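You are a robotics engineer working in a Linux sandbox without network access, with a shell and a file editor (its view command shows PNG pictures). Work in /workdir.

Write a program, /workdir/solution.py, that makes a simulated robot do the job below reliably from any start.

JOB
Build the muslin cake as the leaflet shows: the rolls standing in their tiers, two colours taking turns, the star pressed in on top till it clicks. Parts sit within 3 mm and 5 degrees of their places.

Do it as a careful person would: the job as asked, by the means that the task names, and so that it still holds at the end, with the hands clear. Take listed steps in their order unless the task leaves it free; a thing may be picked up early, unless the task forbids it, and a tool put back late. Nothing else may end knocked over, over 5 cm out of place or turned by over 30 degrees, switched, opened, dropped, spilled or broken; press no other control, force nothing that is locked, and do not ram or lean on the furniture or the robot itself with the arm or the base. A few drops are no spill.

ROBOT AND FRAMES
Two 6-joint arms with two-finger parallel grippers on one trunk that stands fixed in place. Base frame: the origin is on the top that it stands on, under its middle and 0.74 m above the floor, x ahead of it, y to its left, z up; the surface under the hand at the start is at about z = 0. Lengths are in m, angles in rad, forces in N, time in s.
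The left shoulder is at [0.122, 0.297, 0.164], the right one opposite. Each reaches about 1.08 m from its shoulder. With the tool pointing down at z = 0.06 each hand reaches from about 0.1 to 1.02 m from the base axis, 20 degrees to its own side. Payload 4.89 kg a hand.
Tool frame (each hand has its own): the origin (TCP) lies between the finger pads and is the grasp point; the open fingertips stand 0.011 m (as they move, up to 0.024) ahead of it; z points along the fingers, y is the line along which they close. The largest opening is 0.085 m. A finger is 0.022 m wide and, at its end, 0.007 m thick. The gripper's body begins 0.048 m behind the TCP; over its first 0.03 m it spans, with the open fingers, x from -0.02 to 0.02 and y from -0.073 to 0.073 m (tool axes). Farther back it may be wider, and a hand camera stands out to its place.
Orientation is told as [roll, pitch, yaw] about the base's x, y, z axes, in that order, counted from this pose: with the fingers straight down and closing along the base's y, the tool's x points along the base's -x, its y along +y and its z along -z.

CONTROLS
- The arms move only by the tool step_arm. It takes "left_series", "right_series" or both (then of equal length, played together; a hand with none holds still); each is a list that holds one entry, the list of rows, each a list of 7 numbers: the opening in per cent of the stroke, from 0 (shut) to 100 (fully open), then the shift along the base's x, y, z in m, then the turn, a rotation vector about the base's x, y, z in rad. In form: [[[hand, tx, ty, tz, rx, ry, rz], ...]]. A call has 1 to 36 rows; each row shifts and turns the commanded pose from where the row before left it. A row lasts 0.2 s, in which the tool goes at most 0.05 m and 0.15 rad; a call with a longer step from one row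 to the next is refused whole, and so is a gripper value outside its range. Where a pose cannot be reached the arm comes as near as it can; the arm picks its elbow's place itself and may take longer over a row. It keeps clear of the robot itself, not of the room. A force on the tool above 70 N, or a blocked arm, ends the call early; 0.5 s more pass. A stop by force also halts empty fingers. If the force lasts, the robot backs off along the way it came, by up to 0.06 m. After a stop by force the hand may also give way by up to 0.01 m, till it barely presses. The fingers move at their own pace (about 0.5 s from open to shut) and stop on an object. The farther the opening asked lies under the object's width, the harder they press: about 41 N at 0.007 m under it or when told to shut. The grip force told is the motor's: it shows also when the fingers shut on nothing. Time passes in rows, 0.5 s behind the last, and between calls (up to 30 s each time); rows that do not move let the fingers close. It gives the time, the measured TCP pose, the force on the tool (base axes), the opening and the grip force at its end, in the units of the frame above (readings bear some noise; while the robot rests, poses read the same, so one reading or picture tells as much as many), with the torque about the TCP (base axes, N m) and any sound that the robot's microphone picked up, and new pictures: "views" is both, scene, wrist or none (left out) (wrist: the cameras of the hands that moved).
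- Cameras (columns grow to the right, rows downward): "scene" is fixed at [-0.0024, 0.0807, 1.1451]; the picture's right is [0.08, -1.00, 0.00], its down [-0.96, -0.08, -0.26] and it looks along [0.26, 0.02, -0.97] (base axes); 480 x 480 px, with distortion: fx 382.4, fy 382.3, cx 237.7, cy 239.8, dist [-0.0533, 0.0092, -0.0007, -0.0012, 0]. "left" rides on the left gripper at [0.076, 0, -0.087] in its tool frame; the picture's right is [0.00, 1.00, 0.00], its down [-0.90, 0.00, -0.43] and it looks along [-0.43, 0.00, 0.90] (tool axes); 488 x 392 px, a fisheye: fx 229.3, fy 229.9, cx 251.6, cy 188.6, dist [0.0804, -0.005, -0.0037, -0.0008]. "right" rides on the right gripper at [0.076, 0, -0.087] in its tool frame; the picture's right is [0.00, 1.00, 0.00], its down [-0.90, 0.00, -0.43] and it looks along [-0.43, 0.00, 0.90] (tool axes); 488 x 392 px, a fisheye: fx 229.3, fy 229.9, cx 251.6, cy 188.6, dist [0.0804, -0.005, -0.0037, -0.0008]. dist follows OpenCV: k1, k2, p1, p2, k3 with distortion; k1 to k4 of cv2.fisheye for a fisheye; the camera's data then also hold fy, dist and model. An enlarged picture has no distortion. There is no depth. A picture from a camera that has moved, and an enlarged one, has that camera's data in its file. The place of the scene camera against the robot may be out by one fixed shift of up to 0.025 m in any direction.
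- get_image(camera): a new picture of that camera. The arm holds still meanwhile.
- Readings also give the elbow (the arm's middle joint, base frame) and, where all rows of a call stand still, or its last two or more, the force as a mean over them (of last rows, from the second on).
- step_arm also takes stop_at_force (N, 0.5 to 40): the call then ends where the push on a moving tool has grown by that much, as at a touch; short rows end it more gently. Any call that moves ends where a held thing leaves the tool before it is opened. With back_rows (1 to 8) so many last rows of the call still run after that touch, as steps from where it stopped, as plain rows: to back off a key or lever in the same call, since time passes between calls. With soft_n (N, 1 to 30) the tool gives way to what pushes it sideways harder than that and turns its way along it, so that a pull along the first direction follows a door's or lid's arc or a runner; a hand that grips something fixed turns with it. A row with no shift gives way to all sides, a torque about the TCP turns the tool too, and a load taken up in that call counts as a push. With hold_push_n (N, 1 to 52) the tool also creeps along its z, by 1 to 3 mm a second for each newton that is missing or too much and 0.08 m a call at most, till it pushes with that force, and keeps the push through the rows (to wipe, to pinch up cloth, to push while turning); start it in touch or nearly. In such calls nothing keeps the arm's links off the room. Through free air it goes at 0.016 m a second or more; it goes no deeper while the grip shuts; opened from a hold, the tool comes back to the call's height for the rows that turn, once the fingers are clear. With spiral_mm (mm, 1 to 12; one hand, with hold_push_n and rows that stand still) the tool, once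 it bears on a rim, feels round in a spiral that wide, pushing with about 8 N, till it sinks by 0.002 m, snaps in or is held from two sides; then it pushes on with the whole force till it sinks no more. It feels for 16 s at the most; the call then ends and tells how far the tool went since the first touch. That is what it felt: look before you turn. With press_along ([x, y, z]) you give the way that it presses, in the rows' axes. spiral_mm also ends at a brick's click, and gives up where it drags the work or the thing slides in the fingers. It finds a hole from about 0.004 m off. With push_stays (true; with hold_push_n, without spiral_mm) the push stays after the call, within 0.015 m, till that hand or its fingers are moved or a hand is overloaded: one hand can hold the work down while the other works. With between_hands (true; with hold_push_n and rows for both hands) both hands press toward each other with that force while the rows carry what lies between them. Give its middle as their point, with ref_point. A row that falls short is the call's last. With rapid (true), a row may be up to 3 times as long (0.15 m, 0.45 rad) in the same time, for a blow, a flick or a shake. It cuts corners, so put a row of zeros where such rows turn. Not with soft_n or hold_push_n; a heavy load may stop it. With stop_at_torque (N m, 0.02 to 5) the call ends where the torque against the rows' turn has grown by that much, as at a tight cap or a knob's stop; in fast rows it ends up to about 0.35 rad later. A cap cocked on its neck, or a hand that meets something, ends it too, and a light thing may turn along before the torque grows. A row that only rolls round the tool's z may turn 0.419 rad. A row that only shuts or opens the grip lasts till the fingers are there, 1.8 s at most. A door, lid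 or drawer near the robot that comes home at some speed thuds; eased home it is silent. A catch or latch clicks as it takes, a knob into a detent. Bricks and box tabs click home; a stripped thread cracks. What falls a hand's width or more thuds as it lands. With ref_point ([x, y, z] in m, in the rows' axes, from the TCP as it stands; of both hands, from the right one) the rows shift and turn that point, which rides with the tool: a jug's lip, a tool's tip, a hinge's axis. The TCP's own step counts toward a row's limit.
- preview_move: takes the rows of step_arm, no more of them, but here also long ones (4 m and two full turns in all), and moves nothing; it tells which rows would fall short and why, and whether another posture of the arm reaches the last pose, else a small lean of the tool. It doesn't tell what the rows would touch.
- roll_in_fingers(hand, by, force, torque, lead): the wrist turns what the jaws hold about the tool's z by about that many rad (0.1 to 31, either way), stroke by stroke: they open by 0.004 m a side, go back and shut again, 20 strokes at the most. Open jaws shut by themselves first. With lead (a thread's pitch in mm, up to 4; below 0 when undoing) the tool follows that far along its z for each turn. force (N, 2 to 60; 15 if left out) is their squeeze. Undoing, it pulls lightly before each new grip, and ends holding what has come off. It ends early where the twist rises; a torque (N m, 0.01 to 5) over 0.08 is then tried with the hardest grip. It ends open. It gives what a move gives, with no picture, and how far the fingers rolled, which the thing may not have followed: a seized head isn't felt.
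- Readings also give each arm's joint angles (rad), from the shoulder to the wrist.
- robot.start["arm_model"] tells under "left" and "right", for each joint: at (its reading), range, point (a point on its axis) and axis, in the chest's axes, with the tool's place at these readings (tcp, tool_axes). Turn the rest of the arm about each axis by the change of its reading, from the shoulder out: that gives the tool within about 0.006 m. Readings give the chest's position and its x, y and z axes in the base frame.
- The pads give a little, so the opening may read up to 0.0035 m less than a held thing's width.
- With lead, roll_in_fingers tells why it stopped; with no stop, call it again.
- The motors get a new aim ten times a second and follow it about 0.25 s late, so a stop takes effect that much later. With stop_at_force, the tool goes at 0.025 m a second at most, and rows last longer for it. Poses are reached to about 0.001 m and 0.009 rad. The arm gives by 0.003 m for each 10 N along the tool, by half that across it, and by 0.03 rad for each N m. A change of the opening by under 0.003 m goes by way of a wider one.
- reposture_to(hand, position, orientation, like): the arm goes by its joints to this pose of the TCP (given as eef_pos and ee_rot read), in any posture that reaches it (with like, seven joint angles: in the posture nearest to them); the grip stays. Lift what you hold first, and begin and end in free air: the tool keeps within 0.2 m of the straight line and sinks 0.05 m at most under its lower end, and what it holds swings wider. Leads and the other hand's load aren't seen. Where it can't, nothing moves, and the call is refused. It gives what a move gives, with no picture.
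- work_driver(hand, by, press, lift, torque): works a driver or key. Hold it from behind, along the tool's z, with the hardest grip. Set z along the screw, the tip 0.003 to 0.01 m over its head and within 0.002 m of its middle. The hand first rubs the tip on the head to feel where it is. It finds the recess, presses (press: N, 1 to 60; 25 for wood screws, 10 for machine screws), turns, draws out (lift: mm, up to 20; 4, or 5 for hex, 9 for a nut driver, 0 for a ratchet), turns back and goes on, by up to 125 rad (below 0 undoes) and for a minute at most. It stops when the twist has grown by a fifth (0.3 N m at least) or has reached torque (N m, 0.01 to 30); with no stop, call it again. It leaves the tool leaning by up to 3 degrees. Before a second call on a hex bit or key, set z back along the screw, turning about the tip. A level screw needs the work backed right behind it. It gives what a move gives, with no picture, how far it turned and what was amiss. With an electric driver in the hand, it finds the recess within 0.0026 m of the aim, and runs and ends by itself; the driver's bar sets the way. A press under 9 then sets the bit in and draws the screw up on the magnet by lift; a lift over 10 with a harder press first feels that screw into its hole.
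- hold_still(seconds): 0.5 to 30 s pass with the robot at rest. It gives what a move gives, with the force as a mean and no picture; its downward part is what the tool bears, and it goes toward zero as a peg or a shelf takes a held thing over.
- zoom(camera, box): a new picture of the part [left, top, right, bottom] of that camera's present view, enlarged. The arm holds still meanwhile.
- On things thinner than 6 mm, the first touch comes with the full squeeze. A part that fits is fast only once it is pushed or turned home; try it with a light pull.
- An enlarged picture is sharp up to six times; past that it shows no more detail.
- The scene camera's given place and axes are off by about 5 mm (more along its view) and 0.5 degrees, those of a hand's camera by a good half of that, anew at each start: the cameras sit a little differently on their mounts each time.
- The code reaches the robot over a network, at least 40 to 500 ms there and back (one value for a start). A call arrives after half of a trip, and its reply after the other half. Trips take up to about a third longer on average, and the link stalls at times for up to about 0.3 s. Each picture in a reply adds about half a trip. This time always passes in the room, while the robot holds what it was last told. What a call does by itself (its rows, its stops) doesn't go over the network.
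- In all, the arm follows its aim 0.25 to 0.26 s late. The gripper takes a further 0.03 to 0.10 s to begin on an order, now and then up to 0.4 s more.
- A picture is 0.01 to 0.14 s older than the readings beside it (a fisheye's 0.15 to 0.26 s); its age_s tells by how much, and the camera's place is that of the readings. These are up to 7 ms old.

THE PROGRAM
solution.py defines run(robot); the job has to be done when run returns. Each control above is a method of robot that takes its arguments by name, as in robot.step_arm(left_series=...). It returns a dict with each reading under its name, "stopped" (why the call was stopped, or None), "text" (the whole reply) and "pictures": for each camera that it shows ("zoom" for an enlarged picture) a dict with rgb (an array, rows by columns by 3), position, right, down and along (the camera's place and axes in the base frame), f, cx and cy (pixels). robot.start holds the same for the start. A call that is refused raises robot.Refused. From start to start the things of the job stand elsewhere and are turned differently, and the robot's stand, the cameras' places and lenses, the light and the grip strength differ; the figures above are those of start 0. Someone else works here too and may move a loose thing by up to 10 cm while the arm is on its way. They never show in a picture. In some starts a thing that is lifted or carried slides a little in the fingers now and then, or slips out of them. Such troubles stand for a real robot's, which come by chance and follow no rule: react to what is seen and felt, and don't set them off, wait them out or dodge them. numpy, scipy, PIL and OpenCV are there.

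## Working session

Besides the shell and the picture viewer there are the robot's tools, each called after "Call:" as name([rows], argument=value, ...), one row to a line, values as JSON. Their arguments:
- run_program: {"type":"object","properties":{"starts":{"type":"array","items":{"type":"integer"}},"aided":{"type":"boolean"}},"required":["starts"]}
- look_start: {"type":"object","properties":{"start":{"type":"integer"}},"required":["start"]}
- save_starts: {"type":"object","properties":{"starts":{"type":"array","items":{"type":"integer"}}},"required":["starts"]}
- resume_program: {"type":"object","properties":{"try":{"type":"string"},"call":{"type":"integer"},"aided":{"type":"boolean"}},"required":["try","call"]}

Start 0 reads:
clock: 0.0
left_eef_pos: [0.4787, 0.4803, 0.3074]
left_ee_rot: [0.0, 0.0, 0.0]
left_force: [0.0, -0.9, -0.2]
left_torque: [-0.01, 0.02, -0.04]
left_width: 0.0854
left_grip_force: 0.2
left_joint angles: [-0.466, -0.213, 0.0, 1.859, 1.648, 1.571, -0.466]
left_elbow: [-0.0176, 0.3756, 0.5785]
right_eef_pos: [0.6535, -0.2823, 0.2721]
right_ee_rot: [0.0, -0.002, 0.0]
right_force: [0.0, 0.7, -0.1]
right_torque: [-0.03, -0.01, 0.01]
right_width: 0.0852
right_grip_force: 0.1
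right_joint angles: [0.007, 0.255, 0.0, 1.473, 1.728, 1.571, 0.007]
right_elbow: [0.1668, -0.4142, 0.573]
chest position: [-0.0, 0.0001, 0.1639]
chest axes: [[1.0, 0.0, 0.0], [0.0, 1.0, 0.0], [0.0, 0.0, 1.0]]
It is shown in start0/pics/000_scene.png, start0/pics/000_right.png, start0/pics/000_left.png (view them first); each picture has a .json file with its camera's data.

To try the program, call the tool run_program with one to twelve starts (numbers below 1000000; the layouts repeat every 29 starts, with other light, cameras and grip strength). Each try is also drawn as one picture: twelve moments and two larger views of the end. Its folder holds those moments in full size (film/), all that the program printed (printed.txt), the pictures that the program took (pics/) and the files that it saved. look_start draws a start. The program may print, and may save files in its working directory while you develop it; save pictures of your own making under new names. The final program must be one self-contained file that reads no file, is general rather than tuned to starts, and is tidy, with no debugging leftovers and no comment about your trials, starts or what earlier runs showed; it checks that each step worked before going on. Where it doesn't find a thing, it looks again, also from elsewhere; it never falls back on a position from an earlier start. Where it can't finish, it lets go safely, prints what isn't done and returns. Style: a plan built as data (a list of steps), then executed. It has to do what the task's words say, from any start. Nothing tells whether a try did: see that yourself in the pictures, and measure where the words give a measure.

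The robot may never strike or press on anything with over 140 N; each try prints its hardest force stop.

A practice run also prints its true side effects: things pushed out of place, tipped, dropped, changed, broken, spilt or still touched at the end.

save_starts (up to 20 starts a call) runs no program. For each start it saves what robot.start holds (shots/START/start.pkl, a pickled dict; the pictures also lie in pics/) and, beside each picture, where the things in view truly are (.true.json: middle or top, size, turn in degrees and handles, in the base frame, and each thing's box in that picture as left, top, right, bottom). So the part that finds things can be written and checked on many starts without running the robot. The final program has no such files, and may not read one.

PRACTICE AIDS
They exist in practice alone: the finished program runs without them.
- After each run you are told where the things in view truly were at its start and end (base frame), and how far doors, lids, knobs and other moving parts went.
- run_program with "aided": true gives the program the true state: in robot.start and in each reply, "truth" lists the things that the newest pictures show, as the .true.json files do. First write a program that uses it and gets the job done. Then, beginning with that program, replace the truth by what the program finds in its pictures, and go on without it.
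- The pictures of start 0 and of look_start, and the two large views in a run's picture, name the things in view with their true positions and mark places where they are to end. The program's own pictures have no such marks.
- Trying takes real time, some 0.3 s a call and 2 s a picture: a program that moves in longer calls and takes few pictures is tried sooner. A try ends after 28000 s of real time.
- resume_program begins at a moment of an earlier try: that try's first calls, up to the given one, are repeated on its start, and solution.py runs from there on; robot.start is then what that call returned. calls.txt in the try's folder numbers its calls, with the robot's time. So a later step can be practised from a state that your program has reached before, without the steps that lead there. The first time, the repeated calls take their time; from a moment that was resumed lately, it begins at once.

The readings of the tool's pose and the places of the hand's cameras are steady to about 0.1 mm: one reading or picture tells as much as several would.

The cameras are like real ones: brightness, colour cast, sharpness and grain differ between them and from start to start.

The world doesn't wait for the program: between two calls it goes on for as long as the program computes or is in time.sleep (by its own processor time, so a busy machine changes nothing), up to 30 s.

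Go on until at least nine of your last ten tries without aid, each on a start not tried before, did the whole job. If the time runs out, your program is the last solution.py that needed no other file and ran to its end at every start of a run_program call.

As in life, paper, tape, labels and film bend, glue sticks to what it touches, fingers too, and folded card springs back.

```bash
cd /workdir; ls -laR . | head -60; for f in start0/pics/*.json; do echo $f; cat $f; echo; done; nproc; free -g; python3 -V
```

```text
.:
total 16
drwxr-xr-x  4 agent agent 4096 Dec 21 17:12 .
drwxr-xr-x 22 root  root  4096 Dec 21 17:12 ..
drwxr-xr-x  2 agent agent 4096 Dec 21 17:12 pics
drwxr-xr-x  3 agent agent 4096 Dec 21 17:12 start0

./pics:
total 8
drwxr-xr-x 2 agent agent 4096 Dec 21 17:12 .
drwxr-xr-x 4 agent agent 4096 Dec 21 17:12 ..

./start0:
total 12
drwxr-xr-x 3 agent agent 4096 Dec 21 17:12 .
drwxr-xr-x 4 agent agent 4096 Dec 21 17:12 ..
drwxr-xr-x 2 agent agent 4096 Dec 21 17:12 pics

./start0/pics:
total 824
drwxr-xr-x 2 agent agent   4096 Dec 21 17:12 .
drwxr-xr-x 3 agent agent   4096 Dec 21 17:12 ..
-rw-r--r-- 1 agent agent    274 Jan  1  1970 000_left.json
-rw-r--r-- 1 agent agent 262142 Jan  1  1970 000_left.png
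-rw-r--r-- 1 agent agent    273 Jan  1  1970 000_right.json
-rw-r--r-- 1 agent agent 252420 Jan  1  1970 000_right.png
-rw-r--r-- 1 agent agent    279 Jan  1  1970 000_scene.json
-rw-r--r-- 1 agent agent 305138 Jan  1  1970 000_scene.png
start0/pics/000_left.json
{"position": [0.4023, 0.4806, 0.3941], "right": [0.0017, 1.0, -0.0001], "down": [0.9027, -0.0015, 0.4304], "along": [0.4304, -0.0008, -0.9027], "f": 229.3, "cx": 251.6, "cy": 188.6, "fy": 229.9, "dist": [0.0804, -0.005, -0.0037, -0.0008], "model": "fisheye", "age_s": 0.232}
start0/pics/000_right.json
{"position": [0.577, -0.2817, 0.3585], "right": [0.0015, 1.0, -0.0004], "down": [0.9023, -0.0012, 0.4313], "along": [0.4313, -0.001, -0.9023], "f": 229.3, "cx": 251.6, "cy": 188.6, "fy": 229.9, "dist": [0.0804, -0.005, -0.0037, -0.0008], "model": "fisheye", "age_s": 0.226}
start0/pics/000_scene.json
{"position": [-0.0024, 0.0807, 1.1451], "right": [0.0795, -0.9968, 0.0], "down": [-0.9627, -0.0768, -0.2594], "along": [0.2586, 0.0206, -0.9658], "f": 382.4, "cx": 237.7, "cy": 239.8, "fy": 382.3, "dist": [-0.0533, 0.0092, -0.0007, -0.0012, 0], "model": "radial", "age_s": 0.104}
2
               total        used        free      shared  buff/cache   available
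Mem:               3           0           3           0           0           3
Swap:              0           0           0
Python 3.13.15
```

View /workdir/start0/pics/000_scene.png

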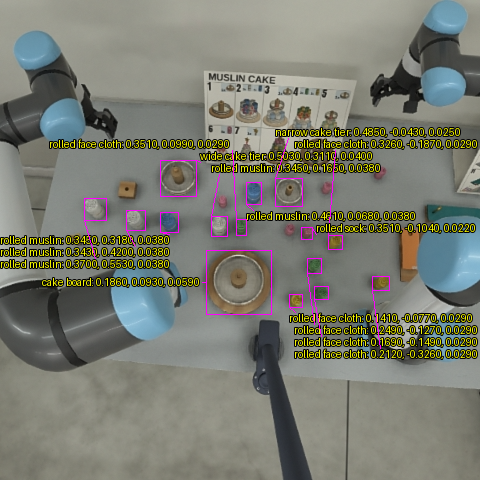

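View /workdir/start0/pics/000_right.png

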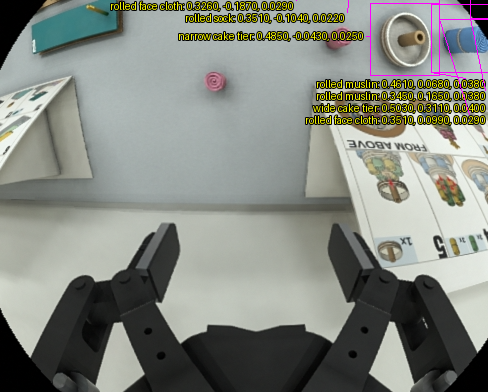

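View /workdir/start0/pics/000_left.png

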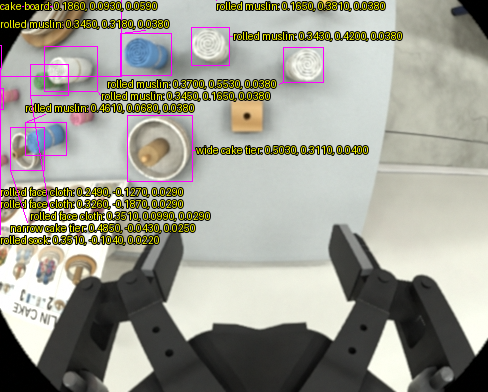

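Call:
save_starts(starts=[0,1,2,3,4,5,6,7,8,9,10,11,12,13,14,15,16,17,18,19])

```text
shots/0: start.pkl, pics/000_scene.true.json, pics/000_right.true.json, pics/000_left.true.json
shots/1: start.pkl, pics/000_scene.true.json, pics/000_right.true.json, pics/000_left.true.json
shots/2: start.pkl, pics/000_scene.true.json, pics/000_right.true.json, pics/000_left.true.json
shots/3: start.pkl, pics/000_scene.true.json, pics/000_right.true.json, pics/000_left.true.json
shots/4: start.pkl, pics/000_scene.true.json, pics/000_right.true.json, pics/000_left.true.json
shots/5: start.pkl, pics/000_scene.true.json, pics/000_right.true.json, pics/000_left.true.json
shots/6: start.pkl, pics/000_scene.true.json, pics/000_right.true.json, pics/000_left.true.json
shots/7: start.pkl, pics/000_scene.true.json, pics/000_right.true.json, pics/000_left.true.json
shots/8: start.pkl, pics/000_scene.true.json, pics/000_right.true.json, pics/000_left.true.json
shots/9: start.pkl, pics/000_scene.true.json, pics/000_right.true.json, pics/000_left.true.json
shots/10: start.pkl, pics/000_scene.true.json, pics/000_right.true.json, pics/000_left.true.json
shots/11: start.pkl, pics/000_scene.true.json, pics/000_right.true.json, pics/000_left.true.json
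shots/12: start.pkl, pics/000_scene.true.json, pics/000_right.true.json, pics/000_left.true.json
shots/13: start.pkl, pics/000_scene.true.json, pics/000_right.true.json, pics/000_left.true.json
shots/14: start.pkl, pics/000_scene.true.json, pics/000_right.true.json, pics/000_left.true.json
shots/15: start.pkl, pics/000_scene.true.json, pics/000_right.true.json, pics/000_left.true.json
shots/16: start.pkl, pics/000_scene.true.json, pics/000_right.true.json, pics/000_left.true.json
shots/17: start.pkl, pics/000_scene.true.json, pics/000_right.true.json, pics/000_left.true.json
shots/18: start.pkl, pics/000_scene.true.json, pics/000_right.true.json, pics/000_left.true.json
shots/19: start.pkl, pics/000_scene.true.json, pics/000_right.true.json, pics/000_left.true.json
```

```bash
cd /workdir; cat > solution.py <<'E'
import numpy as np, pickle
from PIL import Image
def run(robot):
    print({k:v for k,v in robot.start.items() if k!='pictures'})
    for i,b in enumerate([[195,60,365,170],[200,65,280,125],[275,65,355,125],[200,110,280,170],[275,110,355,170],[70,140,230,300],[190,160,350,320],[290,160,450,320]]):
        r=robot.zoom(camera='scene',box=b)
        p=r['pictures']['zoom']
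        print({k:(v if k!='rgb' else v.shape) for k,v in p.items()})
        print(r['text'])
E
```

```text
(no output)
```

Call:
run_program(starts=[0], aided=true)

```text
start 0: the program ran to its end; ended at 1 s after 8 calls; force stops 0; side effects: none; picture: runs/002_start0/film.png
truly, at the start (base frame, m): cake board middle [0.186, 0.093, 0.059], turned -16.0 degrees; rolled muslin middle [0.345, 0.318, 0.038], turned -23.0 degrees; rolled muslin middle [0.343, 0.42, 0.038], turned -41.0 degrees; rolled muslin middle [0.461, 0.068, 0.038], turned -128.0 degrees; rolled muslin middle [0.37, 0.553, 0.038], turned 33.0 degrees; rolled muslin middle [0.165, 0.381, 0.038], turned 91.0 degrees; rolled muslin middle [0.345, 0.165, 0.038], turned 171.0 degrees; wide cake tier middle [0.503, 0.311, 0.04], turned -86.0 degrees; rolled face cloth middle [0.141, -0.077, 0.029], turned -113.0 degrees; rolled face cloth middle [0.249, -0.127, 0.029], turned 33.0 degrees; rolled face cloth middle [0.326, -0.187, 0.029], turned 165.0 degrees; rolled face cloth middle [0.169, -0.149, 0.029], turned 67.0 degrees; rolled face cloth middle [0.212, -0.326, 0.029], turned 123.0 degrees; rolled face cloth middle [0.351, 0.099, 0.029], turned -47.0 degrees; narrow cake tier middle [0.485, -0.043, 0.025], turned 51.0 degrees; rolled sock middle [0.351, -0.104, 0.022], turned -43.0 degrees
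truly, at the end (base frame, m): cake board middle [0.186, 0.093, 0.059], turned -16.0 degrees; rolled muslin middle [0.345, 0.318, 0.038], turned -23.0 degrees; rolled muslin middle [0.343, 0.42, 0.038], turned -41.0 degrees; rolled muslin middle [0.461, 0.068, 0.038], turned -128.0 degrees; rolled muslin middle [0.37, 0.553, 0.038], turned 33.0 degrees; rolled muslin middle [0.165, 0.381, 0.038], turned 91.0 degrees; rolled muslin middle [0.345, 0.165, 0.038], turned 171.0 degrees; wide cake tier middle [0.503, 0.311, 0.04], turned -86.0 degrees; rolled face cloth middle [0.141, -0.077, 0.029], turned -113.0 degrees; rolled face cloth middle [0.249, -0.127, 0.029], turned 33.0 degrees; rolled face cloth middle [0.326, -0.187, 0.029], turned 165.0 degrees; rolled face cloth middle [0.169, -0.149, 0.029], turned 67.0 degrees; rolled face cloth middle [0.212, -0.326, 0.029], turned 123.0 degrees; rolled face cloth middle [0.351, 0.099, 0.029], turned -47.0 degrees; narrow cake tier middle [0.485, -0.043, 0.025], turned 51.0 degrees; rolled sock middle [0.351, -0.104, 0.022], turned -43.0 degrees
.0001, 1.0, -0.0001], [0.001, -0.0001, -1.0]]}}}
{'position': array([-0.0024,  0.0807,  1.1451]), 'right': array([ 0.0795, -0.9968,  0.    ]), 'down': array([-0.9627, -0.0768, -0.2594]), 'along': array([ 0.2586,  0.0206, -0.9658]), 'f': 1062.5, 'cx': 119.5, 'cy': 591.2, 'age_s': 0.097, 'rgb': (480, 480, 3)}
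2.78 times; it has an f, cx and cy of its own
{'position': array([-0.0024,  0.0807,  1.1451]), 'right': array([ 0.0795, -0.9968,  0.    ]), 'down': array([-0.9627, -0.0768, -0.2594]), 'along': array([ 0.2586,  0.0206, -0.9658]), 'f': 2269.0, 'cx': 225.5, 'cy': 1106.5, 'age_s': 0.121, 'rgb': (480, 480, 3)}
5.93 times; it has an f, cx and cy of its own
{'position': array([-0.0024,  0.0807,  1.1451]), 'right': array([ 0.0795, -0.9968,  0.    ]), 'down': array([-0.9627, -0.0768, -0.2594]), 'along': array([ 0.2586,  0.0206, -0.9658]), 'f': 2243.1, 'cx': -220.2, 'cy': 1099.3, 'age_s': 0.11, 'rgb': (480, 480, 3)}
5.87 times; it has an f, cx and cy of its own
{'position': array([-0.0024,  0.0807,  1.1451]), 'right': array([ 0.0795, -0.9968,  0.    ]), 'down': array([-0.9627, -0.0768, -0.2594]), 'along': array([ 0.2586,  0.0206, -0.9658]), 'f': 2281.0, 'cx': 225.7, 'cy': 838.1, 'age_s': 0.09, 'rgb': (480, 480, 3)}
5.96 times; it has an f, cx and cy of its own
{'position': array([-0.0024,  0.0807,  1.1451]), 'right': array([ 0.0795, -0.9968,  0.    ]), 'down': array([-0.9627, -0.0768, -0.2594]), 'along': array([ 0.2586,  0.0206, -0.9658]), 'f': 2257.2, 'cx': -221.1, 'cy': 833.9, 'age_s': 0.099, 'rgb': (480, 480, 3)}
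5.90 times; it has an f, cx and cy of its own
{'position': array([-0.0024,  0.0807,  1.1451]), 'right': array([ 0.0795, -0.9968,  0.    ]), 'down': array([-0.9627, -0.0768, -0.2594]), 'along': array([ 0.2586,  0.0206, -0.9658]), 'f': 1133.4, 'cx': 502.6, 'cy': 299.3, 'age_s': 0.122, 'rgb': (480, 480, 3)}
2.96 times; it has an f, cx and cy of its own
{'position': array([-0.0024,  0.0807,  1.1451]), 'right': array([ 0.0795, -0.9968,  0.    ]), 'down': array([-0.9627, -0.0768, -0.2594]), 'along': array([ 0.2586,  0.0206, -0.9658]), 'f': 1138.1, 'cx': 142.5, 'cy': 239.2, 'age_s': 0.112, 'rgb': (480, 480, 3)}
2.98 times; it has an f, cx and cy of its own
{'position': array([-0.0024,  0.0807,  1.1451]), 'right': array([ 0.0795, -0.9968,  0.    ]), 'down': array([-0.9627, -0.0768, -0.2594]), 'along': array([ 0.2586,  0.0206, -0.9658]), 'f': 1116.3, 'cx': -153.1, 'cy': 238.9, 'age_s': 0.102, 'rgb': (480, 480, 3)}
2.92 times; it has an f, cx and cy of its own
```

```bash
cd /workdir; ls -R runs | head -50; head -c 6000 runs/002_start0/printed.txt; echo; cat shots/0/pics/000_scene.true.json
```

```text
runs:
002_start0

runs/002_start0:
calls.txt
film
film.png
pics
printed.txt
solution.py

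runs/002_start0/film:
00_0s.png
01_0s.png
02_0s.png
03_0s.png
04_0s.png
05_0s.png
06_1s.png
07_1s.png
08_1s.png
09_1s.png
10_1s.png
11_1s.png

runs/002_start0/pics:
000_left.json
000_left.png
000_right.json
000_right.png
000_scene.json
000_scene.png
001_zoom.json
001_zoom.png
002_zoom.json
002_zoom.png
003_zoom.json
003_zoom.png
004_zoom.json
004_zoom.png
005_zoom.json
005_zoom.png
006_zoom.json
006_zoom.png
007_zoom.json
007_zoom.png
008_zoom.json
008_zoom.png
{'stopped': None, 'text': 'clock: 0.0\nleft_eef_pos: [0.4787, 0.4803, 0.3074]\nleft_ee_rot: [0.0, 0.0, 0.0]\nleft_force: [0.0, -0.9, -0.2]\nleft_torque: [-0.01, 0.02, -0.04]\nleft_width: 0.0854\nleft_grip_force: 0.2\nleft_joint angles: [-0.466, -0.213, 0.0, 1.859, 1.648, 1.571, -0.466]\nleft_elbow: [-0.0176, 0.3756, 0.5785]\nright_eef_pos: [0.6535, -0.2823, 0.2721]\nright_ee_rot: [0.0, -0.002, 0.0]\nright_force: [0.0, 0.7, -0.1]\nright_torque: [-0.03, -0.01, 0.01]\nright_width: 0.0852\nright_grip_force: 0.1\nright_joint angles: [0.007, 0.255, 0.0, 1.473, 1.728, 1.571, 0.007]\nright_elbow: [0.1668, -0.4142, 0.573]\nchest position: [-0.0, 0.0001, 0.1639]\nchest axes: [[1.0, 0.0, 0.0], [0.0, 1.0, 0.0], [0.0, 0.0, 1.0]]', 'clock': 0.0, 'left_eef_pos': [0.4787, 0.4803, 0.3074], 'left_ee_rot': [0.0, 0.0, 0.0], 'left_force': [0.0, -0.9, -0.2], 'left_torque': [-0.01, 0.02, -0.04], 'left_width': 0.0854, 'left_grip_force': 0.2, 'left_joint angles': [-0.466, -0.213, 0.0, 1.859, 1.648, 1.571, -0.466], 'left_elbow': [-0.0176, 0.3756, 0.5785], 'right_eef_pos': [0.6535, -0.2823, 0.2721], 'right_ee_rot': [0.0, -0.002, 0.0], 'right_force': [0.0, 0.7, -0.1], 'right_torque': [-0.03, -0.01, 0.01], 'right_width': 0.0852, 'right_grip_force': 0.1, 'right_joint angles': [0.007, 0.255, 0.0, 1.473, 1.728, 1.571, 0.007], 'right_elbow': [0.1668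, -0.4142, 0.573], 'chest position': [-0.0, 0.0001, 0.1639], 'chest axes': [[1.0, 0.0, 0.0], [0.0, 1.0, 0.0], [0.0, 0.0, 1.0]], 'truth': [{'name': 'cake board', 'centre': [0.186, 0.093, 0.059], 'size': [0.192, 0.192, 0.118], 'yaw': -16.0, 'tilt': 0, 'foot_top_z': [0.0, 0.118]}, {'name': 'rolled muslin', 'centre': [0.345, 0.318, 0.038], 'size': [0.044, 0.044, 0.075], 'yaw': -23.0, 'tilt': 0, 'foot_top_z': [0.0, 0.075]}, {'name': 'rolled muslin', 'centre': [0.343, 0.42, 0.038], 'size': [0.044, 0.044, 0.075], 'yaw': -41.0, 'tilt': 0, 'foot_top_z': [0.0, 0.075]}, {'name': 'rolled muslin', 'centre': [0.461, 0.068, 0.038], 'size': [0.044, 0.044, 0.075], 'yaw': -128.0, 'tilt': 0, 'foot_top_z': [0.0, 0.075]}, {'name': 'rolled muslin', 'centre': [0.37, 0.553, 0.038], 'size': [0.044, 0.044, 0.075], 'yaw': 33.0, 'tilt': 0, 'foot_top_z': [0.0, 0.075]}, {'name': 'rolled muslin', 'centre': [0.165, 0.381, 0.038], 'size': [0.044, 0.044, 0.075], 'yaw': 91.0, 'tilt': 0, 'foot_top_z': [0.0, 0.075]}, {'name': 'rolled muslin', 'centre': [0.345, 0.165, 0.038], 'size': [0.044, 0.044, 0.075], 'yaw': 171.0, 'tilt': 0, 'foot_top_z': [0.0, 0.075]}, {'name': 'wide cake tier', 'centre': [0.503, 0.311, 0.04], 'size': [0.111, 0.111, 0.08], 'yaw': -86.0, 'tilt': 0, 'foot_top_z': [0.0, 0.081]}, {'name': 'rolled face cloth', 'centre': [0.141, -0.077, 0.029], 'size': [0.033, 0.033, 0.058], 'yaw': -113.0, 'tilt': 0, 'foot_top_z': [0.0, 0.058]}, {'name': 'rolled face cloth', 'centre': [0.249, -0.127, 0.029], 'size': [0.033, 0.033, 0.058], 'yaw': 33.0, 'tilt': 0, 'foot_top_z': [0.0, 0.058]}, {'name': 'rolled face cloth', 'centre': [0.326, -0.187, 0.029], 'size': [0.033, 0.033, 0.058], 'yaw': 165.0, 'tilt': 0, 'foot_top_z': [0.0, 0.058]}, {'name': 'rolled face cloth', 'centre': [0.169, -0.149, 0.029], 'size':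 [0.033, 0.033, 0.058], 'yaw': 67.0, 'tilt': 0, 'foot_top_z': [0.0, 0.058]}, {'name': 'rolled face cloth', 'centre': [0.212, -0.326, 0.029], 'size': [0.033, 0.033, 0.058], 'yaw': 123.0, 'tilt': 0, 'foot_top_z': [0.0, 0.058]}, {'name': 'rolled face cloth', 'centre': [0.351, 0.099, 0.029], 'size': [0.033, 0.033, 0.058], 'yaw': -47.0, 'tilt': 0, 'foot_top_z': [0.0, 0.058]}, {'name': 'narrow cake tier', 'centre': [0.485, -0.043, 0.025], 'size': [0.084, 0.084, 0.05], 'yaw': 51.0, 'tilt': 0, 'foot_top_z': [0.0, 0.05]}, {'name': 'rolled sock', 'centre': [0.351, -0.104, 0.022], 'size': [0.027, 0.027, 0.044], 'yaw': -43.0, 'tilt': 0, 'foot_top_z': [0.0, 0.044]}], 'arm_model': {'left': {'at': [-0.4653, -0.21206, 0.0, 1.85947, 1.64742, 1.5708, -0.4653], 'range': [[-2.96706, 2.96706], [-1.65806, 1.95477], [0.0, 0.0], [0.03491, 2.86234], [-1.15192, 4.76475], [-2.96706, 2.96706], [-3.05433, 3.05433]], 'point': [[0.06, 0.42, 0.0], [0.1219, 0.2967, 0.0], [0.1219, 0.2967, 0.0], [-0.0168, 0.3736, 0.4155], [0.3325, 0.549, 0.3855], [0.3895, 0.4355, 0.3855], [0.4788, 0.4803, 0.2855]], 'axis': [[0.0, 0.0, -1.0], [-0.4487, 0.8937, 0.0], [0.0, 0.0, 0.0], [-0.4487, 0.8937, 0.0], [0.4487, -0.8937, 0.0], [0.8937, 0.4487, 0.0], [0.0, 0.0, 1.0]], 'slides': [False, False, False, False, False, False, False], 'tcp': [0.4788, 0.4803, 0.1435], 'tool_axes': [[-1.0, 0.0, 0.0], [0.0, 1.0, 0.0], [0.0, 0.0, -1.0]]}, 'right': {'at': [0.00663, 0.25447, 0.0, 1.47306, 1.72857, 1.5708, 0.00663], 'range': [[-2.96706, 2.96706], [-1.65806, 1.95477], [0.0, 0.0], [0.03491, 2.86234], [-1.15192, 4.76475], [-2.96706, 2.96706], [-3.05433, 3.05433]], 'point': [[0.06, -0.42, 0.0], [0.0591, -0.282, 0.0], [0.0591, -0.282, 0.0], [0.1669, -0.4123, 0.4113], [0.5541, -0.4097, 0.3501], [0.5533, -0.2827, 0.3501], [0.6534, -0.2821, 0.2502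]], 'axis': [[0.0, 0.0, 1.0], [-0.0066, 1.0, 0.0], [0.0, 0.0, 0.0], [-0.0066, 1.0, 0.0], [0.0066, -1.0, 0.0], [-1.0, -0.0066, -0.001], [0.001, -0.0001, -1.0]], 'slides': [False, False, False, False, False, False, False], 'tcp': [0.6535, -0.2821, 0.1082], 'tool_axes': [[-1.0, -0.0001, -0.001], [-0.0001, 1.0, -0.0001], [0.001, -0.0001, -1.0]]}}}
{'position': array([-0.0024,  0.0807,  1.1451]), 'right': array([ 0.0795, -0.9968,  0.    ]), 'down': array([-0.9627, -0.0768, -0.2594]), 'along': array([ 0.2586,  0.0206, -0.9658]), 'f': 1062.5, 'cx': 119.5, 'cy': 591.2, 'age_s': 0.097, 'rgb': (480, 480, 3)}
2.78 times; it has an f, cx and cy of its own
{'position': array([-0.0024,  0.0807,  1.1451]), 'right': array([ 0.0795, -0.9968,  0.    ]), 'down': array([-0.9627, -0.0768, -0.2594]), 'along': array([ 0.2586,  0.0206, -0.9658]), 'f': 2269.0, 'cx': 225.5, 'cy': 1106.5, 'age_s': 0.121, 'rgb': (480, 480, 3)}
5.93 times; it has an f, cx and cy of its own
{'position': array([-0.0024,  0.0807,  1.1451]), 'right': array([ 0.0795, -0.9968,  0.    ]), 'd
{"time_s": 0.0, "things": [{"name": "cake board", "centre": [0.186, 0.093, 0.059], "size": [0.192, 0.192, 0.118], "yaw": -16.0, "tilt": 0, "foot_top_z": [0.0, 0.118], "box": [206, 250, 271, 314]}, {"name": "rolled muslin", "centre": [0.345, 0.318, 0.038], "size": [0.044, 0.044, 0.075], "yaw": -23.0, "tilt": 0, "foot_top_z": [0.0, 0.075], "box": [160, 212, 178, 232]}, {"name": "rolled muslin", "centre": [0.343, 0.42, 0.038], "size": [0.044, 0.044, 0.075], "yaw": -41.0, "tilt": 0, "foot_top_z": [0.0, 0.075], "box": [126, 210, 145, 230]}, {"name": "rolled muslin", "centre": [0.461, 0.068, 0.038], "size": [0.044, 0.044, 0.075], "yaw": -128.0, "tilt": 0, "foot_top_z": [0.0, 0.075], "box": [246, 182, 261, 204]}, {"name": "rolled muslin", "centre":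 [0.37, 0.553, 0.038], "size": [0.044, 0.044, 0.075], "yaw": 33.0, "tilt": 0, "foot_top_z": [0.0, 0.075], "box": [84, 198, 106, 220]}, {"name": "rolled muslin", "centre": [0.165, 0.381, 0.038], "size": [0.044, 0.044, 0.075], "yaw": 91.0, "tilt": 0, "foot_top_z": [0.0, 0.075]}, {"name": "rolled muslin", "centre": [0.345, 0.165, 0.038], "size": [0.044, 0.044, 0.075], "yaw": 171.0, "tilt": 0, "foot_top_z": [0.0, 0.075], "box": [211, 216, 227, 236]}, {"name": "wide cake tier", "centre": [0.503, 0.311, 0.04], "size": [0.111, 0.111, 0.08], "yaw": -86.0, "tilt": 0, "foot_top_z": [0.0, 0.081], "box": [160, 160, 196, 196]}, {"name": "rolled face cloth", "centre": [0.141, -0.077, 0.029], "size": [0.033, 0.033, 0.058], "yaw": -113.0, "tilt": 0, "foot_top_z": [0.0, 0.058], "box": [289, 294, 302, 307]}, {"name": "rolled face cloth", "centre": [0.249, -0.127, 0.029], "size": [0.033, 0.033, 0.058], "yaw": 33.0, "tilt": 0, "foot_top_z": [0.0, 0.058], "box": [307, 258, 321, 273]}, {"name": "rolled face cloth", "centre": [0.326, -0.187, 0.029], "size": [0.033, 0.033, 0.058], "yaw": 165.0, "tilt": 0, "foot_top_z": [0.0, 0.058], "box": [328, 235, 342, 249]}, {"name": "rolled face cloth", "centre": [0.169, -0.149, 0.029], "size": [0.033, 0.033, 0.058], "yaw": 67.0, "tilt": 0, "foot_top_z": [0.0, 0.058], "box": [314, 286, 328, 299]}, {"name": "rolled face cloth", "centre": [0.212, -0.326, 0.029], "size": [0.033, 0.033, 0.058], "yaw": 123.0, "tilt": 0, "foot_top_z": [0.0, 0.058], "box": [372, 276, 389, 290]}, {"name": "rolled face cloth", "centre": [0.351, 0.099, 0.029], "size": [0.033, 0.033, 0.058], "yaw": -47.0, "tilt": 0, "foot_top_z": [0.0, 0.058], "box": [236, 219, 246, 235]}, {"name": "narrow cake tier", "centre": [0.485, -0.043, 0.025], "size": [0.084, 0.084, 0.05], "yaw": 51.0, "tilt":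 0, "foot_top_z": [0.0, 0.05], "box": [275, 178, 302, 206]}, {"name": "rolled sock", "centre": [0.351, -0.104, 0.022], "size": [0.027, 0.027, 0.044], "yaw": -43.0, "tilt": 0, "foot_top_z": [0.0, 0.044], "box": [301, 227, 312, 239]}]}
```

View /workdir/runs/002_start0/film.png

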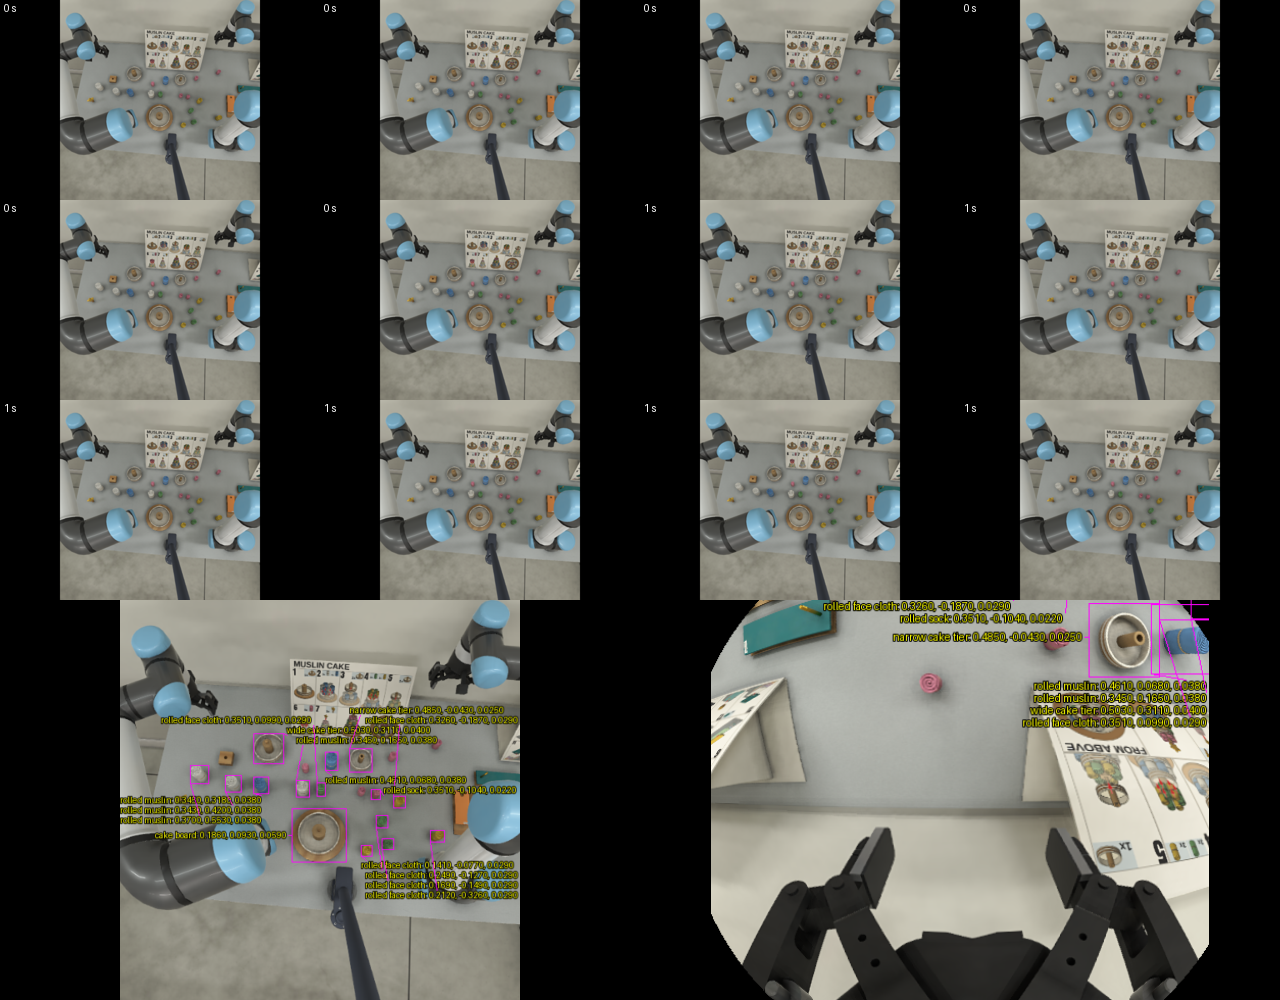

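```bash
cd /workdir; cat > mont.py <<'E'
import sys
from PIL import Image
def mont(files,out,cols=2,scale=1.0):
    ims=[Image.open(f).convert('RGB') for f in files]
    ims=[i.resize((int(i.width*scale),int(i.height*scale)),Image.LANCZOS) if scale!=1 else i for i in ims]
    w=max(i.width for i in ims);h=max(i.height for i in ims)
    rows=(len(ims)+cols-1)//cols
    M=Image.new('RGB',(w*cols,h*rows))
    for k,i in enumerate(ims): M.paste(i,((k%cols)*w,(k//cols)*h))
    M.save(out)
if __name__=='__main__':
    mont(sys.argv[4:],sys.argv[1],int(sys.argv[2]),float(sys.argv[3]))
E
python3 mont.py pics/m1.png 2 1.4 runs/002_start0/pics/00[2-5]_zoom.png; python3 mont.py pics/m2.png 2 1.4 runs/002_start0/pics/00[1678]_zoom.png; pip list 2>/dev/null
```

```text
(no output)
```

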